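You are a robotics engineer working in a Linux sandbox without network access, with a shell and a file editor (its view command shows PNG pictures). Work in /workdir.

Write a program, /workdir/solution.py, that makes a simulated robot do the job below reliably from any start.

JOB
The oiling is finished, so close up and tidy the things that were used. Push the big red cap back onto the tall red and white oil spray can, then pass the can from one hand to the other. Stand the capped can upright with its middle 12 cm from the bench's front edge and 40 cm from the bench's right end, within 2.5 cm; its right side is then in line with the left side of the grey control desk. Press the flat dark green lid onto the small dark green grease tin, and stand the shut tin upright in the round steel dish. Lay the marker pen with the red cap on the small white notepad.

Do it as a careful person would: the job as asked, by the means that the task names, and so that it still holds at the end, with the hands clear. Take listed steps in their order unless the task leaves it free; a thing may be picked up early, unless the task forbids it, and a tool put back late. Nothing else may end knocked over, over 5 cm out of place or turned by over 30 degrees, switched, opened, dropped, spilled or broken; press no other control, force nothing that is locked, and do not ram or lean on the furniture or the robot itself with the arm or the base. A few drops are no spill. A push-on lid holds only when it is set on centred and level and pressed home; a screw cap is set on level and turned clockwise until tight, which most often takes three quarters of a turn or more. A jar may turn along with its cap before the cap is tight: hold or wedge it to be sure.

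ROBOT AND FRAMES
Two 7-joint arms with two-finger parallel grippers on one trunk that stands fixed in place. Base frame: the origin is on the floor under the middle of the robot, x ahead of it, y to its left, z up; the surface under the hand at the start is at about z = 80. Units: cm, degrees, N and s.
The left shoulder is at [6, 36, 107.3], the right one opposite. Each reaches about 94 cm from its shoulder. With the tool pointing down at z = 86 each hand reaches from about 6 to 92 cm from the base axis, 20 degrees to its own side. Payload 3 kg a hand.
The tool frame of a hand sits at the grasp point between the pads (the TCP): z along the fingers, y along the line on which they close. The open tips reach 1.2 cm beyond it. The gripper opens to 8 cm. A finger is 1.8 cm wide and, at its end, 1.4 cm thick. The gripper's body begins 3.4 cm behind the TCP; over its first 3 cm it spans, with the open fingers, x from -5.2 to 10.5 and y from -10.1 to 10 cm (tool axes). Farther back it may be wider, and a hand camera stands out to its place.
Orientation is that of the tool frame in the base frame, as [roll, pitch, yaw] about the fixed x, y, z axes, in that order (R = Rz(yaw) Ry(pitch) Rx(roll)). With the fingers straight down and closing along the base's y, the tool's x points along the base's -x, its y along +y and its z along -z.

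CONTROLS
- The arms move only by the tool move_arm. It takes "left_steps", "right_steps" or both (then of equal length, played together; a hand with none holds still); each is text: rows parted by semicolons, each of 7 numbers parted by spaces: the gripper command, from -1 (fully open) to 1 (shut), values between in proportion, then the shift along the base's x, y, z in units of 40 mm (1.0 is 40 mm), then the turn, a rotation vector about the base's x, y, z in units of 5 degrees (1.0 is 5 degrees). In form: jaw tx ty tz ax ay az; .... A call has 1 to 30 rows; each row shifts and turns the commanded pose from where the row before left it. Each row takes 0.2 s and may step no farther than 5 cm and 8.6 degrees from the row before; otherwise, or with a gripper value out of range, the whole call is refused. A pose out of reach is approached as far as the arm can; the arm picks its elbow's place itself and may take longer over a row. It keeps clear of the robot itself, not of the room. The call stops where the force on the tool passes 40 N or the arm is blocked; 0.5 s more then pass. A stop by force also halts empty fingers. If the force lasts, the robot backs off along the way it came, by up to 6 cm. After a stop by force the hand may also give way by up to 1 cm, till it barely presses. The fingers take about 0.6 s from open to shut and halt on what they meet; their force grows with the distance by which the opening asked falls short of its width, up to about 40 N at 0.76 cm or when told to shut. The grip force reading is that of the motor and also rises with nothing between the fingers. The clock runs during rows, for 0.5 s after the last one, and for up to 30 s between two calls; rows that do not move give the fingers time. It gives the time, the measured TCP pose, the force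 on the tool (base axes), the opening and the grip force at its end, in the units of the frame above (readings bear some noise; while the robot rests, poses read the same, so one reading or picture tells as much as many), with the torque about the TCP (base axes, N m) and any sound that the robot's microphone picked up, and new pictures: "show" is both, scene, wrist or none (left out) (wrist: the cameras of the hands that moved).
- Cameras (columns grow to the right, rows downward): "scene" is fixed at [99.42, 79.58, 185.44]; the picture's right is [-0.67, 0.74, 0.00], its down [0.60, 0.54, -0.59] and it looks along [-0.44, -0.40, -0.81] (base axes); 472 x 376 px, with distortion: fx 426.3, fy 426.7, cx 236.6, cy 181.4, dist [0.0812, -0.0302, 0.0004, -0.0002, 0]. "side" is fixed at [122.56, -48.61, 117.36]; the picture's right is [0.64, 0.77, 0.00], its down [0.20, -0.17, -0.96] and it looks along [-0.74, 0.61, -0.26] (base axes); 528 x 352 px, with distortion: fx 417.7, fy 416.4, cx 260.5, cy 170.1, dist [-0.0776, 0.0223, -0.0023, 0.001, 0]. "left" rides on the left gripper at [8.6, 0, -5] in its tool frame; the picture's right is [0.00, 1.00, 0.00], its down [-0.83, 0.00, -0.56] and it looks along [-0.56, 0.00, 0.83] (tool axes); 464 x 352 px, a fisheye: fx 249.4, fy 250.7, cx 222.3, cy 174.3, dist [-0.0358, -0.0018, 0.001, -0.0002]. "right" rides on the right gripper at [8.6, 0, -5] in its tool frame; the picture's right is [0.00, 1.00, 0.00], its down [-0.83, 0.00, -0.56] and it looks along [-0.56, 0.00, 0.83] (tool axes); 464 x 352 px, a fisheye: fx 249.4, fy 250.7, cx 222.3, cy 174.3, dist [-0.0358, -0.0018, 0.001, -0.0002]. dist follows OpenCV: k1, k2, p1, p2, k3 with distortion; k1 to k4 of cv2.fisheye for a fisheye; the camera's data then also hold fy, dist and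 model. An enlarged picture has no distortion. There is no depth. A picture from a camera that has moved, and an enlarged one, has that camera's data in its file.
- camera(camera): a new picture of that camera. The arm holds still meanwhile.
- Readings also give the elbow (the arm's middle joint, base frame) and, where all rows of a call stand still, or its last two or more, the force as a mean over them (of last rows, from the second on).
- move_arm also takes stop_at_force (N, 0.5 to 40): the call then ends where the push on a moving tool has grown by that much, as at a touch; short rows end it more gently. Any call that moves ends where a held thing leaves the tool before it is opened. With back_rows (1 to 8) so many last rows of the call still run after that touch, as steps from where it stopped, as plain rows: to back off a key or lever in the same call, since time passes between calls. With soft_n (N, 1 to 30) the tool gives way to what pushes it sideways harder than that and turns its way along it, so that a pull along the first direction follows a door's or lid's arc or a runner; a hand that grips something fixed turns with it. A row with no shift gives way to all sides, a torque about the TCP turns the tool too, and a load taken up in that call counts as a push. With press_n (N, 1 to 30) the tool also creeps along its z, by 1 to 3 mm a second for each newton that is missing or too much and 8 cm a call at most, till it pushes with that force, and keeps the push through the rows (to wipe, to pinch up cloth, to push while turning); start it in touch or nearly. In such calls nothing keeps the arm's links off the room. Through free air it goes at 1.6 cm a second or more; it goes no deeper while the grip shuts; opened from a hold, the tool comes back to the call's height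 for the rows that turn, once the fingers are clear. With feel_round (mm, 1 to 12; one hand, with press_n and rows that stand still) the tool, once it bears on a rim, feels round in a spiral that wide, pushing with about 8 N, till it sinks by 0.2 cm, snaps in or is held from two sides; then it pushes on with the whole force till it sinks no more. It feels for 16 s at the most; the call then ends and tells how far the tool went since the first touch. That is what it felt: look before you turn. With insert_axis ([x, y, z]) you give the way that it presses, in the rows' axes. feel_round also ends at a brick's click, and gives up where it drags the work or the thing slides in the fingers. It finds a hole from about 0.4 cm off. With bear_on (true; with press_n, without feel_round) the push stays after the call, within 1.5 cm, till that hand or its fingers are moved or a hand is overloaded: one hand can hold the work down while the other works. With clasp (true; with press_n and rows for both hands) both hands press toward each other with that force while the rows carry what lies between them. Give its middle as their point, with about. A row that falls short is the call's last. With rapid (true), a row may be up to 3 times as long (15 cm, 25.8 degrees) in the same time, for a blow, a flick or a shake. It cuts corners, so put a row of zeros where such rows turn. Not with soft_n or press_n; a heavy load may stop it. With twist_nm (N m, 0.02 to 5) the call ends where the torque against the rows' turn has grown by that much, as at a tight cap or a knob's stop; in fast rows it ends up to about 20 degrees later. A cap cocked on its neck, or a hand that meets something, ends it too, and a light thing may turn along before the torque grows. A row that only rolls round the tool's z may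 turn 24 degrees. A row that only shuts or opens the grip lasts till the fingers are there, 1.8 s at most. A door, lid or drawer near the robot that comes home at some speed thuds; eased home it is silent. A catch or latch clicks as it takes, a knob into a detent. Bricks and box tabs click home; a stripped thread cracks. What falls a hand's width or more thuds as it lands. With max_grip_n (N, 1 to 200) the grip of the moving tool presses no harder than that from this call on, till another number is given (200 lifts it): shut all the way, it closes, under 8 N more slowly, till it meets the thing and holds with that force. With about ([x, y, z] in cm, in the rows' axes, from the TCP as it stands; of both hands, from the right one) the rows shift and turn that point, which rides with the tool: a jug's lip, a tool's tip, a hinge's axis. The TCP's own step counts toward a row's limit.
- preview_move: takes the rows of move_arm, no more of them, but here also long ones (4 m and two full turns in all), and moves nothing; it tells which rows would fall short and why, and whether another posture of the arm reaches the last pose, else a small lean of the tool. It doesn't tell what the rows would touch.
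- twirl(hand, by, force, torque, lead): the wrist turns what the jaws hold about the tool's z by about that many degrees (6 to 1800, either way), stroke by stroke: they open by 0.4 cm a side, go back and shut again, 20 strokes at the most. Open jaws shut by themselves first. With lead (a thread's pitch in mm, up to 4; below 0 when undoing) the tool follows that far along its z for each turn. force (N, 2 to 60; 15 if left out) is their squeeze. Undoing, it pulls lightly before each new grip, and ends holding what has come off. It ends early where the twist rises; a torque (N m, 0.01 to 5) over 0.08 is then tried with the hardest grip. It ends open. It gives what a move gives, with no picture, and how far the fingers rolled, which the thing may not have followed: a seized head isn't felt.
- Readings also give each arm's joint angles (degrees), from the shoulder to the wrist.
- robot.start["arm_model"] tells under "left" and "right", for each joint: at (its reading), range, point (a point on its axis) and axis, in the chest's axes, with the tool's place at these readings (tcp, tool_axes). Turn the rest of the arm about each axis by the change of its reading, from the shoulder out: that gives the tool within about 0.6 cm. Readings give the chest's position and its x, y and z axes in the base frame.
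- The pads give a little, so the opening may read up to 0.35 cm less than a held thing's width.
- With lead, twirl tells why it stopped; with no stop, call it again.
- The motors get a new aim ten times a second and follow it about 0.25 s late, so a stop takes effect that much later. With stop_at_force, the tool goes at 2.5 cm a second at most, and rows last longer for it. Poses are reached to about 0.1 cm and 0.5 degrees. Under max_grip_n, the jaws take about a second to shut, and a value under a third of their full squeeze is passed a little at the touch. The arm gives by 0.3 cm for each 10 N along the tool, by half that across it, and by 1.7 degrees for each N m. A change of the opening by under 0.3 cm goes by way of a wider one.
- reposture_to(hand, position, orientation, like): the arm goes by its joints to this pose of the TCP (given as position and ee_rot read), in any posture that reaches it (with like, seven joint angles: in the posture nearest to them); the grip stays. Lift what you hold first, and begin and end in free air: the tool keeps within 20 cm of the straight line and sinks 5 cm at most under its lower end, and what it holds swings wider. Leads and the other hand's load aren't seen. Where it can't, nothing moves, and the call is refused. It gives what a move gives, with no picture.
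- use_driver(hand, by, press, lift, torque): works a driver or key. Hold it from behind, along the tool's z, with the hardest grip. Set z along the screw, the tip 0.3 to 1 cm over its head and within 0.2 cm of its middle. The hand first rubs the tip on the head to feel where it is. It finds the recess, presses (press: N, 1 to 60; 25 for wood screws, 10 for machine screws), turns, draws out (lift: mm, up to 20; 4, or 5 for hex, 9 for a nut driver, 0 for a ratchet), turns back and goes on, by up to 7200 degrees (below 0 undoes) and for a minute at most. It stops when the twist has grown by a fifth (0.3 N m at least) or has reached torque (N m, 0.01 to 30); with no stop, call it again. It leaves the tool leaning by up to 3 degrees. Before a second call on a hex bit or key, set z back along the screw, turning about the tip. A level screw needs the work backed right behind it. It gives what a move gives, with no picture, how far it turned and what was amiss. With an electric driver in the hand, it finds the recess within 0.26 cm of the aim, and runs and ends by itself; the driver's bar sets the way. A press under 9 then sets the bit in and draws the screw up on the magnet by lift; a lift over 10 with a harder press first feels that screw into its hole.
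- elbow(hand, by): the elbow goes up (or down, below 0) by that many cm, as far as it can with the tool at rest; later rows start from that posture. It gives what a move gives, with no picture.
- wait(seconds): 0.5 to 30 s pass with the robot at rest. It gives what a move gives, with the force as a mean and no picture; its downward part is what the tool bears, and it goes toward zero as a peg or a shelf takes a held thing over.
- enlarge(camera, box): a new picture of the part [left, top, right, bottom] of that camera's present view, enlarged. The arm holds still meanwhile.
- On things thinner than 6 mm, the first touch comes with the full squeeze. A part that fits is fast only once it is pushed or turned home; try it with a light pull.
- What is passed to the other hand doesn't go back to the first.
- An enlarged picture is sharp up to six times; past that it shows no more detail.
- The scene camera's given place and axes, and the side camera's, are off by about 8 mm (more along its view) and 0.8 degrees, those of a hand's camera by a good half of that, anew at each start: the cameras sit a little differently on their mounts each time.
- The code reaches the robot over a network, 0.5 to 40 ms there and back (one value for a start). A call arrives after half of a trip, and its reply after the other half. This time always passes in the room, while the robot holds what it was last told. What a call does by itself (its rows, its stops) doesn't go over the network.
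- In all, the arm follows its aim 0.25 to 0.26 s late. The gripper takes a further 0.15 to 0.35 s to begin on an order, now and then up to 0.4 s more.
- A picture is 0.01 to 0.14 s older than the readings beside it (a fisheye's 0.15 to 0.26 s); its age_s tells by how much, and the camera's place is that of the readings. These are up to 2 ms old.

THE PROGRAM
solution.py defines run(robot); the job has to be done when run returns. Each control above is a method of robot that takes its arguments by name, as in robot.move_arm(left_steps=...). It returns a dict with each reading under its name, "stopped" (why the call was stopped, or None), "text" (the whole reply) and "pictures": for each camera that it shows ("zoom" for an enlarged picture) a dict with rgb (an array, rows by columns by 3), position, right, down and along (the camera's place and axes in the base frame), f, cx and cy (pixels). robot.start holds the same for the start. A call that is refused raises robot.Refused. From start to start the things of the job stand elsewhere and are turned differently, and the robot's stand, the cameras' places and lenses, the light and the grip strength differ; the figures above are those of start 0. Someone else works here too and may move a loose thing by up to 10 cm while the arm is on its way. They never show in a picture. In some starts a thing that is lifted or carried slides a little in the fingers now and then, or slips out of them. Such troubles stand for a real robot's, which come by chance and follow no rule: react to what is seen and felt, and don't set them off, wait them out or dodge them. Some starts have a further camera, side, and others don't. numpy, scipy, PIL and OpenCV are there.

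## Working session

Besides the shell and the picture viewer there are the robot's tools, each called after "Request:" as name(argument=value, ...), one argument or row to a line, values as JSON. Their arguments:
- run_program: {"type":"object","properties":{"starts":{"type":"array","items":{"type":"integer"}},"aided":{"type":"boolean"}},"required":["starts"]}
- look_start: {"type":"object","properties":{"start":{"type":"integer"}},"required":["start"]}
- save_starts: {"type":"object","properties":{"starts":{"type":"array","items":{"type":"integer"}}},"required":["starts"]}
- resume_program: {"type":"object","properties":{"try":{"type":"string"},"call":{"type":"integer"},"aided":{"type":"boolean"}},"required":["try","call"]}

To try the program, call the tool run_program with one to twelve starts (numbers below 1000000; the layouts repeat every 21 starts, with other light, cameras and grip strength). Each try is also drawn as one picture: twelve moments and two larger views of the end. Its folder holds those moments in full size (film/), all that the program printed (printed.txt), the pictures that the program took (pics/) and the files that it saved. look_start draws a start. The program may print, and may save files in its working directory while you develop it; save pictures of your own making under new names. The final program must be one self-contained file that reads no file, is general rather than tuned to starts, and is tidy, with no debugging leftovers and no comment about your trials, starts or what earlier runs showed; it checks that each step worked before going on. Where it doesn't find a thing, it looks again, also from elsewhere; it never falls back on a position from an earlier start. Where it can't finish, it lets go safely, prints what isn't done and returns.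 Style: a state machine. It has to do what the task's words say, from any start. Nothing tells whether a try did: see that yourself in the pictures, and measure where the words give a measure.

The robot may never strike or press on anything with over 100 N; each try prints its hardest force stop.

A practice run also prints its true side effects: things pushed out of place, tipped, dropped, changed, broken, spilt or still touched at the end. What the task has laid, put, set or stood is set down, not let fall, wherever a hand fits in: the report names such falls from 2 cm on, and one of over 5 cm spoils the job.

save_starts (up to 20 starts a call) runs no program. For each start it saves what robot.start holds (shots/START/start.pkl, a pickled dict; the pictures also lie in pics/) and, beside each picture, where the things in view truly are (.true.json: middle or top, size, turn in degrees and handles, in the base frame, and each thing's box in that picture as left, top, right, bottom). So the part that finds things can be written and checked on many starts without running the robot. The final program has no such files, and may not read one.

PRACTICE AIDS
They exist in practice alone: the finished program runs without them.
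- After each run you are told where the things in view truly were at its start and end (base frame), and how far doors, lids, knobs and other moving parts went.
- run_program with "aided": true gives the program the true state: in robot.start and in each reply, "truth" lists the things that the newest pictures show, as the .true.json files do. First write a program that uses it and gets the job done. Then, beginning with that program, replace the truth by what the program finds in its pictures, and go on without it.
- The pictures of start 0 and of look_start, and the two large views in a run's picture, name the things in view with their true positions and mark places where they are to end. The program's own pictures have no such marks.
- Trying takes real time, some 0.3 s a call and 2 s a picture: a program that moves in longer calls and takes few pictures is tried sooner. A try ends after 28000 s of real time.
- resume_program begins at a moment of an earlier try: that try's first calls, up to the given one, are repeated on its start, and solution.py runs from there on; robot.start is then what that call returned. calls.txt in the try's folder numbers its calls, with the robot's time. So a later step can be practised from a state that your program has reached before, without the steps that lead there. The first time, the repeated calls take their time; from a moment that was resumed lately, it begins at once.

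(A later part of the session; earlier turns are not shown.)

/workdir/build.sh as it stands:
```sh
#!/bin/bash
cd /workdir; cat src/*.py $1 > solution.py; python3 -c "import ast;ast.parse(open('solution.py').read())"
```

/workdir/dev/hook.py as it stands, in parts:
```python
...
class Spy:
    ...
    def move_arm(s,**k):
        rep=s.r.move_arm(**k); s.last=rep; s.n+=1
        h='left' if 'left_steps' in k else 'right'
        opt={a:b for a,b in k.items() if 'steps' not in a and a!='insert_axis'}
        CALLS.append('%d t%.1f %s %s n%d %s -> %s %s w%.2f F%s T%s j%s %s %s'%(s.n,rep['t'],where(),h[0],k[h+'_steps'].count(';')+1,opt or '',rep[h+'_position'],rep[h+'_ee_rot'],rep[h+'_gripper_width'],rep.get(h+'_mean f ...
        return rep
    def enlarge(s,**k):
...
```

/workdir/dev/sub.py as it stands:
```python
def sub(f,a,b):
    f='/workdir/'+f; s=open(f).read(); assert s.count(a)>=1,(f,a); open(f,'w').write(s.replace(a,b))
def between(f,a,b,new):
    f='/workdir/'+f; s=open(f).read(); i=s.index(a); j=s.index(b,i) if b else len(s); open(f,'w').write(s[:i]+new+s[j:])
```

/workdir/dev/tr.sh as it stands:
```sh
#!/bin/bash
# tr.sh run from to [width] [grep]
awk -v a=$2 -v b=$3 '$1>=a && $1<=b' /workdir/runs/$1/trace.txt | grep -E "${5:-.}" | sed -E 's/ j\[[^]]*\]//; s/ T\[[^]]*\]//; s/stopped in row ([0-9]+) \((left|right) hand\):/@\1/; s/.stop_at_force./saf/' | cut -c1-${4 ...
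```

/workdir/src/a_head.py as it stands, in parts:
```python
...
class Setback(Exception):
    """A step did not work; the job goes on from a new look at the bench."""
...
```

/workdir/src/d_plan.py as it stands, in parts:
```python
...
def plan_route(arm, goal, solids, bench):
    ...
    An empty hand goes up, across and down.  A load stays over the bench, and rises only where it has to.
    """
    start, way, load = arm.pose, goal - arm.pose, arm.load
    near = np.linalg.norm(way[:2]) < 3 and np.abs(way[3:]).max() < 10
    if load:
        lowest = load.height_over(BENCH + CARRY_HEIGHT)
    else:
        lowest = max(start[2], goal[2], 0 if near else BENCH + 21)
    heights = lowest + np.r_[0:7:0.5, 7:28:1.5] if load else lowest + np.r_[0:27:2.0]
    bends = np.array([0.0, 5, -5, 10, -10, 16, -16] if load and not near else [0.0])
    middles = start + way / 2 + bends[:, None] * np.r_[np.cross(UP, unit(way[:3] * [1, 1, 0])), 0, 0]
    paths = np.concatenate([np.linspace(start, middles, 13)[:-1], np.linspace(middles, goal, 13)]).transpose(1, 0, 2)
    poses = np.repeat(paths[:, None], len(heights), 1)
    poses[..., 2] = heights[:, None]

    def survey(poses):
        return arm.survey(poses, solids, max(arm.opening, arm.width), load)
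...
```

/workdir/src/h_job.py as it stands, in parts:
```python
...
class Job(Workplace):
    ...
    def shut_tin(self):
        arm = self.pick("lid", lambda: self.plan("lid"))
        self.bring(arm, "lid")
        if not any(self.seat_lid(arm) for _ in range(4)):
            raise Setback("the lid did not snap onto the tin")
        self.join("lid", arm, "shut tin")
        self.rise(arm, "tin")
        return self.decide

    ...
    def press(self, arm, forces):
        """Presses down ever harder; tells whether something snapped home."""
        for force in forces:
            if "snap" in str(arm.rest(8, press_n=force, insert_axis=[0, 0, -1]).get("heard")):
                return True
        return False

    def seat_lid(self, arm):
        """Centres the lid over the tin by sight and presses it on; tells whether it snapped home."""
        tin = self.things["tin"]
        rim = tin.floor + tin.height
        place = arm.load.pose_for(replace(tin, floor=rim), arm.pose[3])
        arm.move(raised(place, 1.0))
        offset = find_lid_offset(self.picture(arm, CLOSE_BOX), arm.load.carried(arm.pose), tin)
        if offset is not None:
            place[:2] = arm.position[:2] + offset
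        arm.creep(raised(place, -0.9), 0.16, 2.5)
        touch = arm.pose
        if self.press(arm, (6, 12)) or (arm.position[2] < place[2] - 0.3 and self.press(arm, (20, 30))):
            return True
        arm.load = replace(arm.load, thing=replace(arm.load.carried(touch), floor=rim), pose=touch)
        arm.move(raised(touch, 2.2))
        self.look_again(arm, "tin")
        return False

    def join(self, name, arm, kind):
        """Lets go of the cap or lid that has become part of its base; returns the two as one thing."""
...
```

```bash
cd /workdir && cat > /tmp/e.py <<'EOF'
import sys; sys.path.insert(0,'dev')
from sub import *
sub('src/h_job.py','''        if self.press(arm, (6, 12)) or (arm.position[2] < place[2] - 0.3 and self.press(arm, (20, 30))):
            return True
''','''        if touch[2] < place[2] + 0.2:           # else it has slid in the fingers, which misleads the eye
            if self.press(arm, (6, 12)) or (arm.position[2] < place[2] - 0.3 and self.press(arm, (20, 30))):
                return True
''')
sub('src/h_job.py','for _ in range(4)):\n            raise Setback("the lid did','for _ in range(3)):\n            raise Setback("the lid did')
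sub('src/d_plan.py','np.r_[0:7:0.5, 7:28:1.5]','np.r_[0:7:1.0, 7:28:1.5]')
EOF
python3 /tmp/e.py && ./build.sh dev/hook.py && echo built
```

```text
built
```

Request:
run_program(
  starts=[3,7,8,2,20,23,24,28],
  aided=true,
)

```text
start 3: the program ran to its end; ended at 363 s after 219 calls; force stops 0; side effects: none; picture: runs/016_start3/film.png
truly, at the start (base frame, cm): penetrating oil can middle [67.3, 18.7, 88.1], turned -61.0 degrees; front of the bench top [58.2, 30.0, 80.0], turned -90.0 degrees; grease tin middle [70.8, 0.7, 82.5], turned -21.0 degrees; parts dish top [51.0, 18.0, 81.4], turned 102.0 degrees; marker pen middle [67.4, -22.6, 80.9], turned -101.0 degrees; pad of test records middle [50.7, -24.7, 80.4], turned 28.0 degrees; grease tin lid middle [67.0, -12.0, 80.5], turned -90.0 degrees; lid middle [65.0, 30.0, 82.3], turned -90.0 degrees; steel parts dish middle [51.0, 18.0, 82.1], turned 102.0 degrees; tray of finished cylinders middle [79.2, -25.5, 80.6], turned -90.0 degrees; end cap middle [81.5, -25.6, 82.9], turned -50.0 degrees; end cap middle [81.7, -20.6, 82.9], turned -90.0 degrees; end cap middle [81.7, -30.6, 82.9], turned -10.0 degrees; finished cylinder middle [81.5, -25.6, 81.5], turned -50.0 degrees; finished cylinder middle [81.7, -20.6, 81.5], turned -90.0 degrees
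truly, at the end (base frame, cm): penetrating oil can middle [55.8, -10.2, 88.1], turned -120.0 degrees; front of the bench top [58.2, 30.0, 80.0], turned -90.0 degrees; grease tin middle [50.6, 18.1, 83.9], turned -35.0 degrees; parts dish top [51.0, 18.0, 81.4], turned 102.0 degrees; marker pen middle [50.7, -24.6, 81.7], turned -151.0 degrees; pad of test records middle [50.7, -24.7, 80.4], turned 28.0 degrees; grease tin lid middle [50.6, 18.1, 86.2], turned 166.0 degrees; lid middle [55.8, -10.2, 95.3], turned -135.0 degrees; steel parts dish middle [51.0, 18.0, 82.1], turned 102.0 degrees
truly, parts that move: spring feeder slide slides from 0 (shut) to 66 (open) mm: 0 at the start, 0 to 0 on the way, 0 at the end
lay_pen: the pen slipped out of the right hand
   at call 155
The job is done.

start 7: the program ran to its end; ended at 416 s after 248 calls; force stops 2, the hardest at 40 N; side effects: none; picture: runs/016_start7/film.png
truly, at the start (base frame, cm): penetrating oil can middle [76.0, 20.3, 88.1], turned -167.0 degrees; front of the bench top [63.2, 35.0, 80.0], turned -90.0 degrees; grease tin middle [75.8, 3.9, 82.5], turned -118.0 degrees; parts dish top [59.1, 14.4, 81.4], turned 123.0 degrees; marker pen middle [73.5, -20.4, 80.9], turned 80.0 degrees; pad of test records middle [56.1, -20.3, 80.4], turned 30.0 degrees; lid middle [70.0, 35.0, 82.3], turned -90.0 degrees; steel parts dish middle [59.1, 14.4, 82.1], turned 123.0 degrees; grease tin lid middle [72.0, -7.0, 80.5], turned -90.0 degrees
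truly, at the end (base frame, cm): penetrating oil can middle [61.4, -4.9, 88.1], turned 117.0 degrees; front of the bench top [63.2, 35.0, 80.0], turned -90.0 degrees; grease tin middle [58.8, 14.3, 83.9], turned -118.0 degrees; parts dish top [59.1, 14.4, 81.4], turned 123.0 degrees; marker pen middle [56.6, -21.5, 81.6], turned 40.0 degrees; pad of test records middle [56.6, -21.3, 80.4], turned 41.0 degrees; grease tin lid middle [58.8, 14.3, 86.2], turned 14.0 degrees
truly, parts that move: spring feeder slide slides from 0 (shut) to 66 (open) mm: 0 at the start, 0 to 0 on the way, 0 at the end
lay_pen: the pen slipped out of the right hand
   at call 153
make_room: the fingers missed the pen
   at call 184
The job is done.

start 8: the program ran to its end; ended at 345 s after 219 calls; force stops 10, the hardest at 56 N; side effects: grease tin/lid is still touched; picture: runs/016_start8/film.png
truly, at the start (base frame, cm): penetrating oil can middle [70.3, 19.4, 88.1], turned -54.0 degrees; front of the bench top [58.2, 35.0, 80.0], turned -90.0 degrees; grease tin middle [68.8, 2.7, 82.5], turned -113.0 degrees; parts dish top [52.4, 14.9, 81.4], turned 108.0 degrees; marker pen middle [64.8, -19.0, 80.9], turned 155.0 degrees; pad of test records middle [49.4, -19.8, 80.4], turned -170.0 degrees; grease tin lid middle [67.0, -7.0, 80.5], turned -90.0 degrees; lid middle [65.0, 35.0, 82.3], turned -90.0 degrees; end cap middle [81.7, -15.6, 82.9], turned -90.0 degrees; end cap middle [81.5, -20.6, 82.9], turned -50.0 degrees; tray of finished cylinders middle [79.2, -20.5, 80.6], turned -90.0 degrees; finished cylinder middle [81.7, -15.6, 81.5], turned -90.0 degrees; end cap middle [81.7, -25.6, 82.9], turned -10.0 degrees; finished cylinder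 middle [81.5, -20.6, 81.5], turned -50.0 degrees; steel parts dish middle [52.4, 14.9, 82.1], turned 108.0 degrees; finished cylinder middle [81.7, -25.6, 81.5], turned -10.0 degrees
truly, at the end (base frame, cm): penetrating oil can middle [56.0, -4.7, 88.1], turned -174.0 degrees; front of the bench top [58.2, 35.0, 80.0], turned -90.0 degrees; grease tin middle [69.1, -27.4, 82.5], turned -83.0 degrees; parts dish top [52.4, 14.9, 81.4], turned 108.0 degrees; marker pen middle [63.3, -20.7, 80.9], turned 99.0 degrees; pad of test records middle [49.4, -19.8, 80.4], turned -170.0 degrees; grease tin lid middle [69.1, -27.4, 84.8], turned -120.0 degrees; tray of finished cylinders middle [80.8, -23.2, 80.6], turned -84.0 degrees; end cap middle [83.0, -23.0, 82.9], turned -44.0 degrees; end cap middle [83.7, -28.0, 82.9], turned -4.0 degrees; finished cylinder middle [83.0, -23.0, 81.5], turned -44.0 degrees; finished cylinder middle [83.7, -28.0, 81.5], turned -4.0 degrees; reject tray middle [79.3, -37.4, 80.6], turned -89.0 degrees; end cap middle [82.7, -18.1, 82.9], turned -84.0 degrees; finished cylinder middle [82.7, -18.1, 81.5], turned -84.0 degrees; end cap middle [93.0, -22.0, 82.9], turned -90.0 degrees
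truly, parts that move: upper coils slides from 0 (shut) to 8 (open) mm: 0 at the start, 0 to 0 on the way, 0 at the end; spring feeder slide slides from 0 (shut) to 66 (open) mm: 0 at the start, 0 to 0 on the way, 0 at the end; cap pusher slides from 0 (shut) to 83 (open) mm: 0 at the start, 0 to 0 on the way, 0 at the end
pass_can: the can slipped out of the left hand
   at call 83
shut_tin: the tin is not seen where it was
   at call 177
recover: the right arm was stopped: stopped in row 13 (right hand): the force on the tool passed its limit at 45 N (the readings are from after the stop); the commanded pose is now the measured one
   at call 182
recover: the right arm was stopped: stopped in row 5 (right hand): the force on the tool passed its limit at 42 N (the readings are from after the stop); the commanded pose is now the measured one
   at call 186
recover: the right arm was stopped: stopped in row 9 (right hand): the force on the tool passed its limit at 48 N (the readings are from after the stop); the commanded pose is now the measured one
   at call 191
recover: the right arm was stopped: stopped in row 6 (right hand): the force on the tool passed its limit at 41 N (the readings are from after the stop); the commanded pose is now the measured one
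   at call 195
recover: the right arm was stopped: stopped in row 6 (right hand): the force on the tool passed its limit at 44 N (the readings are from after the stop); the commanded pose is now the measured one
   at call 199
recover: the right arm was stopped: stopped in row 9 (right hand): the force on the tool passed its limit at 53 N (the readings are from after the stop); the commanded pose is now the measured one
   at call 203
recover: the right arm was stopped: stopped in row 5 (right hand): the force on the tool passed its limit at 40 N (the readings are from after the stop); the commanded pose is now the measured one
   at call 207
recover: the right arm was stopped: stopped in row 6 (right hand): the force on the tool passed its limit at 56 N (the readings are from after the stop); the commanded pose is now the measured one
   at call 211
recover: the right arm was stopped: stopped in row 9 (right hand): the force on the tool passed its limit at 46 N (the readings are from after the stop); the commanded pose is now the measured one
give_up: the right arm was stopped: stopped in row 5 (right hand): the force on the tool passed its limit at 40 N (the readings are from after the stop); the commanded pose is now the measured one
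Not done: press the lid onto the tin; stand the tin in the dish; lay the pen on the notepad

start 2: the program ran to its end; ended at 310 s after 176 calls; force stops 0; side effects: none; picture: runs/016_start2/film.png
truly, at the start (base frame, cm): penetrating oil can middle [74.3, 24.3, 88.1], turned -111.0 degrees; front of the bench top [63.2, 40.0, 80.0], turned -90.0 degrees; grease tin middle [73.7, 5.7, 82.5], turned -139.0 degrees; parts dish top [60.8, 14.9, 81.4], turned -178.0 degrees; marker pen middle [73.0, -16.0, 80.9], turned -90.0 degrees; pad of test records middle [64.1, -16.6, 80.4], turned -111.0 degrees; grease tin lid middle [72.0, -2.0, 80.5], turned -90.0 degrees; end cap middle [86.5, -15.6, 82.9], turned -50.0 degrees; end cap middle [86.7, -10.6, 82.9], turned -90.0 degrees; end cap middle [86.7, -20.6, 82.9], turned -10.0 degrees; tray of finished cylinders middle [84.2, -15.5, 80.6], turned -90.0 degrees; finished cylinder middle [86.5, -15.6, 81.5], turned -50.0 degrees; finished cylinder middle [86.7, -10.6, 81.5], turned -90.0 degrees; finished cylinder middle [86.7, -20.6, 81.5], turned -10.0 degrees; lid middle [70.0, 40.0, 82.3], turned -90.0 degrees; reject tray middle [84.2, -32.0, 80.6], turned -90.0 degrees
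truly, at the end (base frame, cm): penetrating oil can middle [61.2, 0.3, 88.1], turned 143.0 degrees; front of the bench top [63.2, 40.0, 80.0], turned -90.0 degrees; grease tin middle [60.9, 15.0, 83.9], turned 162.0 degrees; parts dish top [60.8, 14.9, 81.4], turned -178.0 degrees; marker pen middle [64.0, -16.4, 81.7], turned -111.0 degrees; pad of test records middle [64.1, -16.6, 80.4], turned -111.0 degrees; grease tin lid middle [60.9, 15.0, 86.2], turned 138.0 degrees
truly, parts that move: spring feeder slide slides from 0 (shut) to 66 (open) mm: 0 at the start, 0 to 0 on the way, 0 at the end; cap pusher slides from 0 (shut) to 83 (open) mm: 0 at the start, 0 to 0 on the way, 0 at the end
The job is done.

start 20: the program ran to its end; ended at 315 s after 180 calls; force stops 0; side effects: none; picture: runs/016_start20/film.png
truly, at the start (base frame, cm): penetrating oil can middle [75.6, 26.8, 88.1], turned -137.0 degrees; front of the bench top [63.2, 40.0, 80.0], turned -90.0 degrees; grease tin middle [74.6, 15.9, 82.5], turned 82.0 degrees; parts dish top [58.1, 22.5, 81.4], turned -15.0 degrees; marker pen middle [72.8, -13.3, 80.9], turned -101.0 degrees; pad of test records middle [61.2, -13.0, 80.4], turned -133.0 degrees; lid middle [70.0, 40.0, 82.3], turned -90.0 degrees; steel parts dish middle [58.1, 22.5, 82.1], turned -15.0 degrees; grease tin lid middle [72.0, -2.0, 80.5], turned -90.0 degrees; end cap middle [86.7, -10.7, 82.9], turned -90.0 degrees; end cap middle [86.5, -15.6, 82.9], turned -50.0 degrees
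truly, at the end (base frame, cm): penetrating oil can middle [60.8, 0.5, 88.1], turned 163.0 degrees; front of the bench top [63.2, 40.0, 80.0], turned -90.0 degrees; grease tin middle [58.0, 22.5, 83.9], turned 69.0 degrees; parts dish top [58.1, 22.5, 81.4], turned -15.0 degrees; marker pen middle [61.2, -13.1, 81.7], turned 47.0 degrees; pad of test records middle [61.2, -13.0, 80.4], turned -133.0 degrees; grease tin lid middle [58.0, 22.5, 86.2], turned -13.0 degrees; steel parts dish middle [58.1, 22.5, 82.1], turned -15.0 degrees
truly, parts that move: upper coils slides from 0 (shut) to 8 (open) mm: 0 at the start, 0 to 0 on the way, 0 at the end; spring feeder slide slides from 0 (shut) to 66 (open) mm: 0 at the start, 0 to 0 on the way, 0 at the end
The job is done.

start 23: the program ran to its end; ended at 370 s after 213 calls; force stops 1, the hardest at 40 N; side effects: grease tin was dropped, not set down; picture: runs/016_start23/film.png
truly, at the start (base frame, cm): penetrating oil can middle [74.3, 24.3, 88.1], turned -111.0 degrees; front of the bench top [63.2, 40.0, 80.0], turned -90.0 degrees; grease tin middle [73.7, 5.7, 82.5], turned -139.0 degrees; parts dish top [60.8, 14.9, 81.4], turned -178.0 degrees; marker pen middle [73.0, -16.0, 80.9], turned -90.0 degrees; pad of test records middle [64.1, -16.6, 80.4], turned -111.0 degrees; lid middle [70.0, 40.0, 82.3], turned -90.0 degrees; steel parts dish middle [60.8, 14.9, 82.1], turned -178.0 degrees; grease tin lid middle [72.0, -2.0, 80.5], turned -90.0 degrees; spring feeder slide middle [97.0, 27.5, 82.6], slid to 0.0 (shut 0.0, open 6.6); red disc part middle [96.1, 44.5, 83.9], turned -90.0 degrees
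truly, at the end (base frame, cm): penetrating oil can middle [61.4, -0.2, 88.1], turned 144.0 degrees; front of the bench top [63.2, 40.0, 80.0], turned -90.0 degrees; grease tin middle [62.4, 14.8, 83.9], turned -79.0 degrees; parts dish top [60.8, 14.9, 81.4], turned -178.0 degrees; marker pen middle [63.8, -16.5, 81.7], turned -111.0 degrees; pad of test records middle [64.1, -16.6, 80.4], turned -111.0 degrees; grease tin lid middle [62.4, 14.8, 86.2], turned -63.0 degrees
truly, parts that move: spring feeder slide slides from 0 (shut) to 66 (open) mm: 0 at the start, 0 to 0 on the way, 0 at the end; cap pusher slides from 0 (shut) to 83 (open) mm: 0 at the start, 0 to 0 on the way, 0 at the end
make_room: the right arm was stopped: stopped in row 1 (right hand): the force on the tool passed its limit at 40 N (the readings are from after the stop); the commanded pose is now the measured one
   at call 30
lay_pen: the right arm was stopped: stopped in row 9 (right hand): the held thing left the tool; the commanded pose is now the measured one
   at call 167
The job is done.

start 24: the program ran to its end; ended at 282 s after 166 calls; force stops 0; side effects: none; picture: runs/016_start24/film.png
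truly, at the start (base frame, cm): penetrating oil can middle [67.3, 18.7, 88.1], turned -61.0 degrees; front of the bench top [58.2, 30.0, 80.0], turned -90.0 degrees; grease tin middle [70.8, 0.7, 82.5], turned -21.0 degrees; parts dish top [51.0, 18.0, 81.4], turned 102.0 degrees; marker pen middle [67.4, -22.6, 80.9], turned -101.0 degrees; pad of test records middle [50.7, -24.7, 80.4], turned 28.0 degrees; grease tin lid middle [67.0, -12.0, 80.5], turned -90.0 degrees; steel parts dish middle [51.0, 18.0, 82.1], turned 102.0 degrees; lid middle [65.0, 30.0, 82.3], turned -90.0 degrees; end cap middle [81.7, -20.7, 82.9], turned -90.0 degrees; end cap middle [81.5, -25.6, 82.9], turned -50.0 degrees; finished cylinder middle [81.7, -20.7, 81.5], turned -90.0 degrees; tray of finished cylinders middle [79.2, -25.5, 80.6], turned -90.0 degrees; finished cylinder middle [81.5, -25.6, 81.5], turned -50.0 degrees; end cap middle [81.7, -30.7, 82.9], turned -10.0 degrees; finished cylinder middle [81.7, -30.7, 81.5], turned -10.0 degrees
truly, at the end (base frame, cm): penetrating oil can middle [56.2, -10.2, 88.1], turned -120.0 degrees; front of the bench top [58.2, 30.0, 80.0], turned -90.0 degrees; grease tin middle [50.7, 18.0, 83.9], turned -21.0 degrees; parts dish top [51.0, 18.0, 81.4], turned 102.0 degrees; marker pen middle [50.4, -24.9, 81.7], turned -152.0 degrees; pad of test records middle [50.7, -24.7, 80.4], turned 28.0 degrees; grease tin lid middle [50.7, 18.0, 86.2], turned -150.0 degrees; steel parts dish middle [51.0, 18.0, 82.1], turned 102.0 degrees; lid middle [56.2, -10.2, 95.3], turned -135.0 degrees
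truly, parts that move: spring feeder slide slides from 0 (shut) to 66 (open) mm: 0 at the start, 0 to 0 on the way, 0 at the end
The job is done.

start 28: the program ran to its end; ended at 285 s after 170 calls; force stops 0; side effects: none; picture: runs/016_start28/film.png
truly, at the start (base frame, cm): penetrating oil can middle [76.0, 20.3, 88.1], turned -167.0 degrees; front of the bench top [63.2, 35.0, 80.0], turned -90.0 degrees; grease tin middle [75.8, 3.9, 82.5], turned -118.0 degrees; parts dish top [59.1, 14.4, 81.4], turned 123.0 degrees; marker pen middle [73.5, -20.4, 80.9], turned 80.0 degrees; pad of test records middle [56.1, -20.3, 80.4], turned 30.0 degrees; grease tin lid middle [72.0, -7.0, 80.5], turned -90.0 degrees; steel parts dish middle [59.1, 14.4, 82.1], turned 123.0 degrees; lid middle [70.0, 35.0, 82.3], turned -90.0 degrees
truly, at the end (base frame, cm): penetrating oil can middle [61.3, -4.8, 88.1], turned 118.0 degrees; front of the bench top [63.2, 35.0, 80.0], turned -90.0 degrees; grease tin middle [58.8, 14.6, 83.9], turned -132.0 degrees; parts dish top [59.1, 14.4, 81.4], turned 123.0 degrees; marker pen middle [56.3, -20.5, 81.7], turned 29.0 degrees; pad of test records middle [56.1, -20.3, 80.4], turned 30.0 degrees; grease tin lid middle [58.8, 14.6, 86.2], turned -165.0 degrees
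truly, parts that move: spring feeder slide slides from 0 (shut) to 66 (open) mm: 0 at the start, 0 to 0 on the way, 0 at the end; cap pusher slides from 0 (shut) to 83 (open) mm: 0 at the start, 0 to 0 on the way, 0 at the end
The job is done.
```

```bash
cd /workdir && echo S8; dev/tr.sh 016_start8 80 84 260;  dev/tr.sh 016_start8 150 184 260 | grep -v creep; echo S23; dev/tr.sh 016_start23 24 33 260; dev/tr.sh 016_start23 140 168 260
```

```text
S8
80 t150.4 cap_can/move l n1  -> [70.19, 19.24, 94.15] [-180.0, -0.3, 164.7] w8.00 F[-0.9, -0.1, 3.6]  
81 t151.1 cap_can/move l n1  -> [70.3, 19.18, 94.86] [179.9, 0.4, 164.7] w8.00 F[-0.2, -0.4, -0.4]  
82 t152.7 cap_can/close/set_opening l n1  -> [70.3, 19.19, 94.91] [-180.0, 0.5, 164.7] w6.49 F[0.03, 0.26, 0.06]  
82   route can 1.0s (70 19 h0.0) (70 19 h0.0) (70 19 h4.5) (56 -5 h4.5) (56 -5 h4.5)
83 t157.4 pass_can/travel/move l n19  -> [60.65, 2.95, 99.17] [179.9, 0.4, 101.6] w0.00 F[0.4, -1.2, -0.4] @16 the held thing left the tool 
84 t158.1 recover/recover/free_hands l n1  -> [60.76, 3.18, 99.13] [179.9, 0.4, 101.8] w0.00 F[-0.25, 0.0, 0.02]  
155 t275.5 shut_tin/<genexpr>/seat_lid/press r n8 {'press_n': 6} -> [68.94, 2.73, 86.41] [179.9, 0.0, 164.9] w4.60 F[-0.66, -0.12, 5.76]  
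156 t277.6 shut_tin/<genexpr>/seat_lid/press r n8 {'press_n': 12} -> [68.97, 2.74, 86.4] [180.0, 0.0, 164.9] w4.60 F[-1.37, -0.71, 11.35]  
157 t278.5 shut_tin/<genexpr>/seat_lid/move r n1  -> [68.99, 2.57, 87.95] [-179.9, 0.0, 164.9] w4.60 F[-0.6, 0.5, -0.4]  
158 t279.2 shut_tin/<genexpr>/seat_lid/move r n1  -> [68.89, 2.78, 88.62] [-179.9, 0.0, 164.9] w4.60 F[0.0, 1.2, -0.2]  
159 t280.0 shut_tin/<genexpr>/seat_lid/look_again r n1  -> [68.9, 2.77, 88.62] [180.0, 0.0, 164.9] w4.60 F[-0.1, -0.13, 0.15]  
160 pic right shut_tin/<genexpr>/seat_lid/look_again held err [-0.21  0.03 -0.01] tilt 0 true off [ 0.1 -0.1]
160   seen tin [0.12 0.  ] missing []
161 t280.8 shut_tin/<genexpr>/seat_lid/move r n1  -> [68.84, 2.83, 87.54] [180.0, 0.0, 164.9] w4.60 F[-0.1, 0.1, 0.0]  
162 t281.6 shut_tin/<genexpr>/seat_lid r n1  -> [68.85, 2.8, 87.5] [-179.9, 0.0, 164.9] w4.60 F[0.1, -0.44, 0.35]  
163 pic right shut_tin/<genexpr>/seat_lid held err [-0.16  0.1   0.01] tilt 0 true off [ 0.1 -0.2]
163   offset [ 0.14 -0.14]
172 t289.7 shut_tin/<genexpr>/seat_lid/press r n8 {'press_n': 6} -> [68.98, 2.71, 86.4] [-179.8, 0.1, 164.9] w4.60 F[-1.14, -0.83, 5.55]  
173 t291.9 shut_tin/<genexpr>/seat_lid/press r n8 {'press_n': 12} -> [69.01, 2.71, 86.37] [-179.8, 0.3, 164.9] w4.60 F[-1.29, -0.89, 11.12]  
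174 t292.6 shut_tin/<genexpr>/seat_lid/move r n1  -> [68.93, 2.52, 87.85] [179.8, -0.3, 165.0] w4.60 F[-0.3, -0.1, -1.3]  {'heard': 'snap'}
175 t293.3 shut_tin/<genexpr>/seat_lid/move r n1  -> [68.94, 2.69, 88.64] [179.8, -0.2, 164.9] w4.60 F[0.8, -0.2, -0.8]  
176 t294.0 shut_tin/<genexpr>/seat_lid/look_again r n1  -> [68.94, 2.7, 88.64] [179.8, -0.3, 164.9] w4.60 F[0.1, -0.14, -1.06]  
177 pic right shut_tin/<genexpr>/seat_lid/look_again held err [-0.15  0.1  -0.04] tilt 1 true off [0. 0.]
177   seen tin [ 0.12 -0.1 ] missing ['tin']
178 t294.9 recover/recover/free_hands l n1  -> [41.87, 46.13, 110.1] [-179.9, -0.1, 179.6] w7.98 F[-0.13, -0.06, 0.1]  
179 t295.6 recover/recover/free_hands r n1  -> [68.94, 2.7, 88.64] [179.8, -0.3, 164.9] w4.60 F[-0.31, 0.02, -0.65]  
180 t296.3 recover/recover/free_hands/move r n1  -> [68.88, 2.74, 90.91] [-179.8, 0.1, 164.9] w4.60 F[-0.9, 0.5, -1.7]  
180   route lid 0.8s (69 3 h9.5) (70 0 h9.5) (70 0 h14.3) (70 -1 h14.3) (70 -1 h15.8) (71 -5 h15.8) (71 -5 h14.3) (72 -8 h14.3) (72 -8 h5.3) (73 -13 h5.3) (73 -13 h5.3) (70 -20 h5.3) (70 -20 h4.3) (68 -26 h4.3) (68 -26 h3.3) (67 -28 h3.3) (67 -28 h1.3)
181 t303.9 recover/recover/free_hands/put/travel/move r n30  -> [70.89, -18.16, 86.76] [-180.0, 0.6, -174.3] w4.60 F[0.4, 0.5, -0.2]  
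182 t307.2 recover/recover/free_hands/put/travel/move r n13  -> [67.7, -27.16, 85.65] [179.9, 1.4, -165.1] w4.57 F[-0.5, 0.1, 4.3] @13 the force on the tool passed its limit at 45 N (the readings are from after the stop) 
183 t307.9 recover/recover/free_hands l n1  -> [41.85, 46.14, 110.1] [-179.9, -0.1, 179.6] w7.98 F[0.1, 0.45, 0.28]  
184 t308.6 recover/recover/free_hands r n1  -> [67.7, -27.16, 85.65] [179.9, 1.4, -165.0] w4.57 F[-0.53, -0.25, 3.48]  
S23
24 t42.7 survey/look_round l n1  -> [66.97, 41.91, 113.47] [-179.8, -25.9, -180.0] w8.02 F[-0.21, -0.17, 0.0]  
25 pic left survey/look_round
25   seen dish [ 0.05 -0.52], pad [ 0.11 -0.21], cap [-0.01  0.29], can [0.01 0.23], tin [ 0.08 -0.25], pen [ 0.23 -0.4 ], lid [-0.07  0.33] missing []
26 t62.6 make_room/pick/travel/park/move l n9  -> [41.96, 46.0, 110.1] [-180.0, -0.1, 180.0] w8.02 F[0.2, -0.5, 0.7]  
27 t67.4 make_room/pick/travel/move r n21  -> [71.82, -1.85, 87.43] [-179.9, 8.0, -105.1] w6.93 F[-0.1, -0.6, -0.1]  
28 t68.1 make_room/pick/look_again r n1  -> [71.8, -1.86, 87.38] [180.0, 8.0, -105.1] w6.93 F[-0.33, 0.14, 0.02]  
29 pic right make_room/pick/look_again
29   seen lid [ 0.05 -0.04] missing []
30 t69.6 make_room/pick/move r n1  -> [72.01, -2.04, 86.22] [-179.5, 8.0, -105.0] w6.93 F[-0.5, -0.1, 2.9] @1 the force on the tool passed its limit at 40 N (the readings are from after the stop) 
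31 t70.3 recover/recover/free_hands l n1  -> [41.98, 46.02, 110.1] [-180.0, -0.1, 180.0] w8.02 F[-0.15, 0.19, -0.03]  
32 t71.0 recover/recover/free_hands r n1  -> [72.0, -2.04, 86.21] [-179.5, 8.0, -105.0] w6.93 F[0.26, -0.28, 2.4]  
33 t72.1 recover/recover/free_hands/set_opening r n1  -> [71.97, -2.03, 86.2] [-179.3, 8.0, -105.0] w7.97 F[-0.14, 0.04, 2.65]  
140 t248.3 shut_tin/<genexpr>/seat_lid/creep r n1  -> [77.07, -1.28, 86.53] [180.0, 0.1, -180.0] w4.58 F[-1.1, -0.3, 0.1]  
141 t249.1 shut_tin/<genexpr>/seat_lid/creep r n1  -> [77.06, -1.28, 86.41] [180.0, 0.1, -180.0] w4.58 F[-0.1, 0.2, 0.8]  
142 t249.8 shut_tin/<genexpr>/seat_lid/creep r n1  -> [77.07, -1.28, 86.21] [180.0, 0.1, -180.0] w4.58 F[-0.5, -0.5, 0.0]  
143 t250.4 shut_tin/<genexpr>/seat_lid/creep r n1  -> [77.04, -1.28, 86.11] [180.0, 0.1, -180.0] w4.58 F[0.4, -1.0, -0.3]  
144 t251.2 shut_tin/<genexpr>/seat_lid/creep r n1  -> [77.08, -1.29, 85.89] [180.0, 0.1, -180.0] w4.58 F[-0.1, 0.3, 0.3]  
145 t251.9 shut_tin/<genexpr>/seat_lid/creep r n1  -> [77.07, -1.26, 85.88] [180.0, 0.2, -180.0] w4.58 F[0.6, -1.4, 2.3]  
146 t254.0 shut_tin/<genexpr>/seat_lid/press r n8 {'press_n': 6} -> [77.13, -1.23, 85.89] [179.9, 0.2, -180.0] w4.58 F[-1.36, -1.35, 5.84]  
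147 t256.1 shut_tin/<genexpr>/seat_lid/press r n8 {'press_n': 12} -> [77.12, -1.22, 85.79] [179.9, 0.4, -180.0] w4.58 F[-0.85, -1.67, 10.39]  {'heard': 'snap'}
148 t257.8 shut_tin/join/let_go/set_opening r n1  -> [77.1, -1.23, 85.79] [179.9, 0.3, -180.0] w6.09 F[0.24, 0.25, 0.29]  
149 t258.9 shut_tin/rise/move r n3  -> [77.09, -1.12, 89.53] [179.9, 0.3, -180.0] w6.09 F[0.7, 0.0, -0.7]  
150 t259.9 shut_tin/rise/move r n1  -> [77.08, -1.28, 90.26] [-179.8, 0.0, 180.0] w6.09 F[0.4, -0.3, 0.1]  
151 t262.4 stow_tin/put_away/pick/travel/move r n8  -> [77.01, -1.28, 91.06] [-179.8, 0.0, 180.0] w6.88 F[0.1, 0.2, 0.0]  
152 t263.1 stow_tin/put_away/pick/look_again r n1  -> [77.0, -1.29, 91.07] [-179.8, 0.0, 180.0] w6.88 F[-0.06, -0.05, 0.1]  
153 pic right stow_tin/put_away/pick/look_again
153   seen tin [ 0.03 -0.12] missing []
154 t264.1 stow_tin/put_away/pick/move r n1  -> [77.0, -1.4, 87.55] [-179.8, 0.0, 180.0] w6.88 F[0.1, 0.1, -0.8]  
155 t264.8 stow_tin/put_away/pick/look_again r n1  -> [77.0, -1.4, 87.56] [-179.8, 0.0, 180.0] w6.88 F[0.25, -0.14, -0.19]  
156 pic right stow_tin/put_away/pick/look_again
156   seen tin [-0.02 -0.11] missing []
157 t268.2 stow_tin/put_away/pick/feel r n14 {saf: 5.0} -> [76.89, -1.39, 82.71] [-179.8, 0.0, 180.0] w6.88 F[-0.4, 0.0, 0.3]  
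158 t269.8 stow_tin/put_away/pick/close/set_opening r n1  -> [76.9, -1.39, 82.71] [-179.7, 0.0, 180.0] w4.38 F[0.2, 0.16, 0.32]  
158   route tin 0.8s (77 -1 h0.0) (77 -1 h0.0) (77 -1 h7.3) (76 -1 h7.3) (76 -1 h12.8) (76 -0 h12.8) (76 -0 h14.3) (65 11 h14.3) (65 11 h12.8) (64 12 h12.8) (64 12 h9.3) (62 14 h9.3) (62 14 h9.1) (61 15 h9.1) (61 15 h9.1)
159 t277.2 stow_tin/put_away/bring/travel/move r n30  -> [64.23, 11.58, 92.09] [-179.9, -0.1, -144.4] w4.32 F[-0.4, -0.6, -0.3]  
160 t279.1 stow_tin/put_away/bring/travel/move r n7  -> [60.7, 15.07, 91.95] [-179.8, -0.1, -134.9] w4.32 F[-0.2, -0.3, -0.3]  
161 t279.8 stow_tin/put_away/bring/look_again r n1  -> [60.66, 15.11, 91.93] [-179.8, -0.1, -134.9] w4.32 F[0.02, 0.14, -0.76]  
162 pic right stow_tin/put_away/bring/look_again held err [-0.01  0.04 -1.02] tilt 0
162   seen dish [-0.17 -0.32] missing []
163 t280.6 stow_tin/put_away/move r n1  -> [60.42, 14.41, 92.08] [-179.9, -0.1, -134.9] w4.32 F[-0.9, 0.1, -0.6]  
164 t287.0 stow_tin/put_away/set_down/lower/feel r n30 {saf: 3.0} -> [60.48, 14.42, 85.05] [-179.9, -0.2, -134.9] w4.32 F[0.5, -1.1, -0.5] @29 touch 
165 t288.1 stow_tin/put_away/set_down/lower/let_go/set_opening r n1  -> [60.47, 14.42, 85.04] [-179.8, -0.2, -134.9] w5.91 F[-0.32, 0.15, 0.01]  
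166 t289.4 stow_tin/put_away/set_down/rise/move r n4  -> [60.49, 14.4, 91.69] [-179.9, -0.1, -134.9] w5.91 F[1.1, 0.3, -0.8]  
167 t291.8 lay_pen/put_away/pick/travel/move r n20  -> [62.19, 10.8, 101.11] [-179.6, -0.1, -129.9] w3.99 F[0.3, -1.2, 1.1] @9 the held thing left the tool 
168 t292.5 recover/recover/free_hands l n1  -> [41.88, 45.93, 109.82] [-179.9, 0.2, -179.9] w7.93 F[0.0, -0.11, 0.21]  
```

```bash
cd /workdir && echo S7; dev/tr.sh 016_start7 150 156 260; dev/tr.sh 016_start7 170 186 240; grep -E "limit" runs/016_start7/trace.txt | cut -c1-200
```

```text
S7
150 t253.0 lay_pen/put_away/pick/settle r n1  -> [73.36, -20.41, 84.07] [179.9, -0.1, -99.2] w4.03 F[0.6, -0.3, -0.2]  
151 t255.1 lay_pen/put_away/pick/feel r n8 {saf: 5.0} -> [73.36, -20.46, 81.58] [179.9, -0.1, -99.2] w4.03 F[-0.2, -0.7, -0.5]  
152 t256.2 lay_pen/put_away/pick/close/set_opening r n1  -> [73.36, -20.46, 81.58] [179.9, -0.1, -99.2] w1.60 F[0.01, 0.22, 0.01]  
152   route pen 0.9s (73 -20 h0.0) (73 -20 h0.0) (73 -20 h2.0) (65 -25 h2.0) (65 -25 h2.0) (63 -25 h2.0) (63 -25 h3.0) (63 -24 h3.0) (63 -24 h4.0) (56 -20 h4.0) (56 -20 h3.4)
153 t262.3 lay_pen/put_away/bring/travel/move r n22  -> [56.14, -20.4, 85.26] [-179.8, -0.5, -149.9] w0.01 F[-1.0, -0.1, 0.3] @22 the held thing left the tool 
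154 t263.0 recover/recover/free_hands l n1  -> [42.12, 45.83, 110.02] [-179.9, -0.1, -180.0] w7.98 F[0.01, 0.36, -0.21]  
155 t263.7 recover/recover/free_hands r n1  -> [56.14, -20.41, 85.27] [-179.8, -0.5, -149.9] w0.01 F[0.02, 0.19, -0.43]  
156 t264.8 recover/recover/free_hands/set_opening r n1  -> [56.14, -20.41, 85.27] [-179.8, -0.5, -149.9] w1.20 F[-0.17, -0.06, 0.11]  
170 pic left survey/look_round
170   seen dish [ 0.06 -0.03], pad [ 0.19 -0.03], can [ 0.03 -0.01], tin [ 0.01 -0.11], pen [-0.11  0.07] tilt 54 missing []
171 t295.8 make_room/pick/travel/park/move l n9  -> [41.96, 45.83, 109.93] [179.9, 0.0, -180.0] w7.98 F[-1.3, -0.5, 0.6]  
172 t299.4 make_room/pick/travel/move r n15  -> [61.51, -23.88, 87.73] [-180.0, 0.1, -140.0] w4.00 F[-0.3, -0.4, 0.3]  
173 t300.1 make_room/pick/look_again r n1  -> [61.53, -23.89, 87.72] [-180.0, 0.1, -140.0] w4.00 F[0.02, 0.05, -0.14]  
174 pic right make_room/pick/look_again
174   seen pen [-0.31 -0.06] tilt 54 missing []
175 t301.6 make_room/pick/move r n1  -> [61.24, -23.83, 84.21] [-180.0, 0.1, -140.1] w4.00 F[-0.1, -0.3, -0.2]  
176 t302.3 make_room/pick/look_again r n1  -> [61.23, -23.83, 84.23] [-180.0, 0.1, -140.0] w4.00 F[0.15, 0.02, -0.03]  
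177 pic right make_room/pick/look_again
177   seen pen [-0.26 -0.01] tilt 54 missing []
178 t303.6 make_room/pick/settle r n1  -> [61.41, -23.74, 83.99] [180.0, 0.2, -140.1] w4.00 F[-0.9, -0.2, 0.2]  
179 t305.7 make_room/pick/feel r n8 {saf: 5.0} -> [61.48, -23.72, 82.03] [179.9, 0.1, -140.0] w4.00 F[-0.5, 0.5, 0.0] @8 touch 
180 t306.4 make_room/pick/settle r n1  -> [61.49, -23.74, 82.02] [179.8, 0.2, -140.0] w4.04 F[-0.5, 1.6, 6.0]  
181 t307.1 make_room/pick/settle r n1  -> [61.47, -23.74, 82.01] [179.7, 0.0, -140.1] w4.00 F[0.2, -0.8, 14.3]  
182 t307.9 make_room/pick/settle r n1  -> [61.48, -23.73, 82.0] [179.6, 0.3, -139.7] w4.00 F[1.5, 0.9, 20.3]  
183 t308.6 make_room/pick/settle r n1  -> [61.49, -23.74, 81.99] [179.5, 0.2, -139.7] w4.02 F[0.9, 2.5, 26.5]  
184 t309.4 make_room/pick/close/set_opening r n1  -> [61.5, -23.74, 82.01] [179.6, 0.0, -139.6] w3.97 F[0.84, 2.52, 27.24] @1 the force on the tool passed its limit at 40 N (the readings are from after the stop) 
185 t310.1 recover/recover/free_hands l n1  -> [42.05, 45.77, 109.94] [179.9, 0.0, -180.0] w7.98 F[-0.11, 0.16, -0.13]  
186 t311.2 recover/recover/free_hands r n1  -> [61.5, -23.74, 82.02] [179.8, 0.0, -139.6] w1.56 F[-0.16, 0.1, 0.3]  
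184 t309.4 make_room/pick/close/set_opening r n1  -> [61.5, -23.74, 82.01] [179.6, 0.0, -139.6] w3.97 F[0.84, 2.52, 27.24] T[0.27, 0.26, 0.08] j[40, 30, -27, 122, 25, 33, -45] stopped in row 1 (right 
215 t358.9 make_room/pick/close/set_opening r n1  -> [61.92, -23.62, 82.02] [179.7, 0.2, -140.4] w1.57 F[-6.41, 1.13, 30.21] T[-0.03, -0.01, -0.04] j[53, 36, -40, 120, 38, 38, -53] stopped in row 1 (r
```

```bash
cd /workdir && ls runs/016_start23 runs/016_start23/film; grep -n -E "^ *16[2-8]" runs/016_start23/calls.txt | cut -c1-420; dev/tr.sh 016_start23 162 190 330 "seen|^16[4-7]"; grep -E "^16[4-7] " runs/016_start23/trace.txt | grep -o "T\[[^]]*\]"
```

```text
runs/016_start23:
calls.txt
film
film.png
log.pkl
pics
printed.txt
solution.py
trace.txt

runs/016_start23/film:
00_0s.png
01_23s.png
02_42s.png
03_74s.png
04_92s.png
05_128s.png
06_157s.png
07_189s.png
08_225s.png
09_268s.png
10_324s.png
11_370s.png
162:162 279.8 s enlarge
163:163 280.6 s move_arm
164:164 287.0 s move_arm
165:165 288.1 s move_arm
166:166 289.4 s move_arm
167:167 291.8 s move_arm
168:168 292.5 s move_arm
162   seen dish [-0.17 -0.32] missing []
164 t287.0 stow_tin/put_away/set_down/lower/feel r n30 {saf: 3.0} -> [60.48, 14.42, 85.05] [-179.9, -0.2, -134.9] w4.32 F[0.5, -1.1, -0.5] @29 touch 
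165 t288.1 stow_tin/put_away/set_down/lower/let_go/set_opening r n1  -> [60.47, 14.42, 85.04] [-179.8, -0.2, -134.9] w5.91 F[-0.32, 0.15, 0.01]  
166 t289.4 stow_tin/put_away/set_down/rise/move r n4  -> [60.49, 14.4, 91.69] [-179.9, -0.1, -134.9] w5.91 F[1.1, 0.3, -0.8]  
167 t291.8 lay_pen/put_away/pick/travel/move r n20  -> [62.19, 10.8, 101.11] [-179.6, -0.1, -129.9] w3.99 F[0.3, -1.2, 1.1] @9 the held thing left the tool 
182   seen dish [0.03 0.38], pad [ 0.11 -0.18], can [-0.01  0.36], tin [-0.05  0.48], pen [ 0.26 -0.37] missing []
186   seen pen [ 0.18 -0.02] missing []
189   seen pen [ 0.16 -0.02] missing []
T[0.03, 0.02, -0.01]
T[0.02, 0.0, 0.0]
T[-0.02, 0.01, -0.01]
T[0.07, 0.02, 0.0]
```

```bash
cd /workdir && dev/tr.sh 016_start8 142 173 200 | sed 's/shut_tin\/<genexpr>\///'
```

```text
142 pic right shut_tin/bring/look_again held err [-0.17  0.1  -0.04] tilt 0 true off [-0.2 -0.3]
142   seen tin [0.04 0.  ] missing []
143 t265.7 seat_lid/move r n1  -> [68.77, 2.69, 87.37] [-179.8, 0.0, 164.9] w4.60 F[0.1, -0.3, 0.3]  
144 t266.4 seat_lid r n1  -> [68.78, 2.67, 87.34] [-179.8, 0.0, 164.9] w4.60 F[0.2, 0.26, 0.0]  
145 pic right seat_lid held err [-0.19  0.03 -0.01] tilt 0 true off [0.2 0. ]
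145   offset [0.15 0.01]
146 t267.4 seat_lid/creep r n2  -> [68.78, 2.67, 87.35] [-179.8, 0.0, 164.9] w4.60 F[-0.1, -0.17, -0.17]  
147 t268.2 seat_lid/creep r n1  -> [68.92, 2.75, 87.25] [-179.8, 0.0, 164.9] w4.60 F[0.9, -0.1, -0.3]  
148 t268.9 seat_lid/creep r n1  -> [68.98, 2.63, 87.21] [-179.8, 0.0, 164.9] w4.60 F[0.7, 0.4, 0.2]  
149 t269.6 seat_lid/creep r n1  -> [68.86, 2.72, 87.01] [-179.9, 0.0, 164.9] w4.60 F[0.2, -0.2, -0.3]  
150 t270.3 seat_lid/creep r n1  -> [68.92, 2.61, 86.84] [-179.8, 0.0, 164.9] w4.60 F[-0.4, 0.0, 0.3]  
151 t271.1 seat_lid/creep r n1  -> [68.99, 2.65, 86.71] [-179.8, 0.0, 164.9] w4.60 F[0.0, -0.3, -0.3]  
152 t271.9 seat_lid/creep r n1  -> [68.86, 2.73, 86.53] [-179.8, 0.0, 164.9] w4.60 F[0.6, -0.3, -0.6]  
153 t272.7 seat_lid/creep r n1  -> [68.95, 2.77, 86.41] [-179.8, 0.0, 164.9] w4.60 F[-0.5, 0.1, 2.0]  
154 t273.4 seat_lid/creep r n1  -> [68.92, 2.71, 86.41] [-179.8, 0.0, 165.0] w4.60 F[-0.2, 0.7, 3.8]  
155 t275.5 seat_lid/press r n8 {'press_n': 6} -> [68.94, 2.73, 86.41] [179.9, 0.0, 164.9] w4.60 F[-0.66, -0.12, 5.76]  
156 t277.6 seat_lid/press r n8 {'press_n': 12} -> [68.97, 2.74, 86.4] [180.0, 0.0, 164.9] w4.60 F[-1.37, -0.71, 11.35]  
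157 t278.5 seat_lid/move r n1  -> [68.99, 2.57, 87.95] [-179.9, 0.0, 164.9] w4.60 F[-0.6, 0.5, -0.4]  
158 t279.2 seat_lid/move r n1  -> [68.89, 2.78, 88.62] [-179.9, 0.0, 164.9] w4.60 F[0.0, 1.2, -0.2]  
159 t280.0 seat_lid/look_again r n1  -> [68.9, 2.77, 88.62] [180.0, 0.0, 164.9] w4.60 F[-0.1, -0.13, 0.15]  
160 pic right seat_lid/look_again held err [-0.21  0.03 -0.01] tilt 0 true off [ 0.1 -0.1]
160   seen tin [0.12 0.  ] missing []
161 t280.8 seat_lid/move r n1  -> [68.84, 2.83, 87.54] [180.0, 0.0, 164.9] w4.60 F[-0.1, 0.1, 0.0]  
162 t281.6 seat_lid r n1  -> [68.85, 2.8, 87.5] [-179.9, 0.0, 164.9] w4.60 F[0.1, -0.44, 0.35]  
163 pic right seat_lid held err [-0.16  0.1   0.01] tilt 0 true off [ 0.1 -0.2]
163   offset [ 0.14 -0.14]
164 t282.6 seat_lid/creep r n2  -> [68.85, 2.8, 87.51] [180.0, 0.0, 164.9] w4.60 F[-0.11, 0.05, -0.33]  
165 t283.3 seat_lid/creep r n1  -> [68.89, 2.71, 87.3] [180.0, 0.0, 164.9] w4.60 F[-0.4, 0.7, -0.6]  
166 t284.0 seat_lid/creep r n1  -> [69.05, 2.65, 87.16] [180.0, 0.0, 164.9] w4.60 F[0.4, 0.8, -0.5]  
167 t284.7 seat_lid/creep r n1  -> [68.97, 2.61, 86.95] [180.0, 0.0, 164.9] w4.60 F[0.1, -0.9, 0.2]  
168 t285.4 seat_lid/creep r n1  -> [68.97, 2.58, 86.74] [180.0, 0.0, 164.9] w4.60 F[-0.1, 0.2, -0.1]  
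169 t286.2 seat_lid/creep r n1  -> [68.91, 2.7, 86.63] [-179.9, 0.0, 164.9] w4.60 F[0.7, 0.2, 0.1]  
170 t286.9 seat_lid/creep r n1  -> [69.0, 2.73, 86.41] [-179.9, 0.0, 164.9] w4.60 F[-0.2, -1.0, -0.5]  
171 t287.6 seat_lid/creep r n1  -> [68.95, 2.69, 86.4] [-179.9, 0.1, 164.9] w4.60 F[-0.1, -0.7, 3.0]  
172 t289.7 seat_lid/press r n8 {'press_n': 6} -> [68.98, 2.71, 86.4] [-179.8, 0.1, 164.9] w4.60 F[-1.14, -0.83, 5.55]  
173 t291.9 seat_lid/press r n8 {'press_n': 12} -> [69.01, 2.71, 86.37] [-179.8, 0.3, 164.9] w4.60 F[-1.29, -0.89, 11.12]  
```

```bash
cd /workdir && cat > solution.py <<'EOF'
import cv2,numpy as np
def run(robot):
    ims=[]
    def look(tag):
        r=robot.enlarge(camera='right',box=[120,130,330,340]); ims.append(r['pictures']['zoom']['rgb'])
        for t in r['truth']:
            if 'grease' in t['name']: print(tag,t['name'],t['centre'],t['foot_top_z'],t['tilt'])
    def mv(s):
        r=robot.move_arm(right_steps=s); print(r['right_position'],r['right_gripper_width'],r.get('right_mean force'),r['stopped'],r.get('heard'))
    look('touch')
    mv('-0.475 0 0 0 0 0 0'); look('open')
    mv(';'.join(['-0.475 0 0 0.415 0 0 0']*4)); look('risen')
    mv(';'.join(['-0.475 0 0 0 0 0 0']*4))
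    cv2.imwrite('m.png',np.hstack(ims)[...,::-1])
EOF
```

```text
(no output)
```

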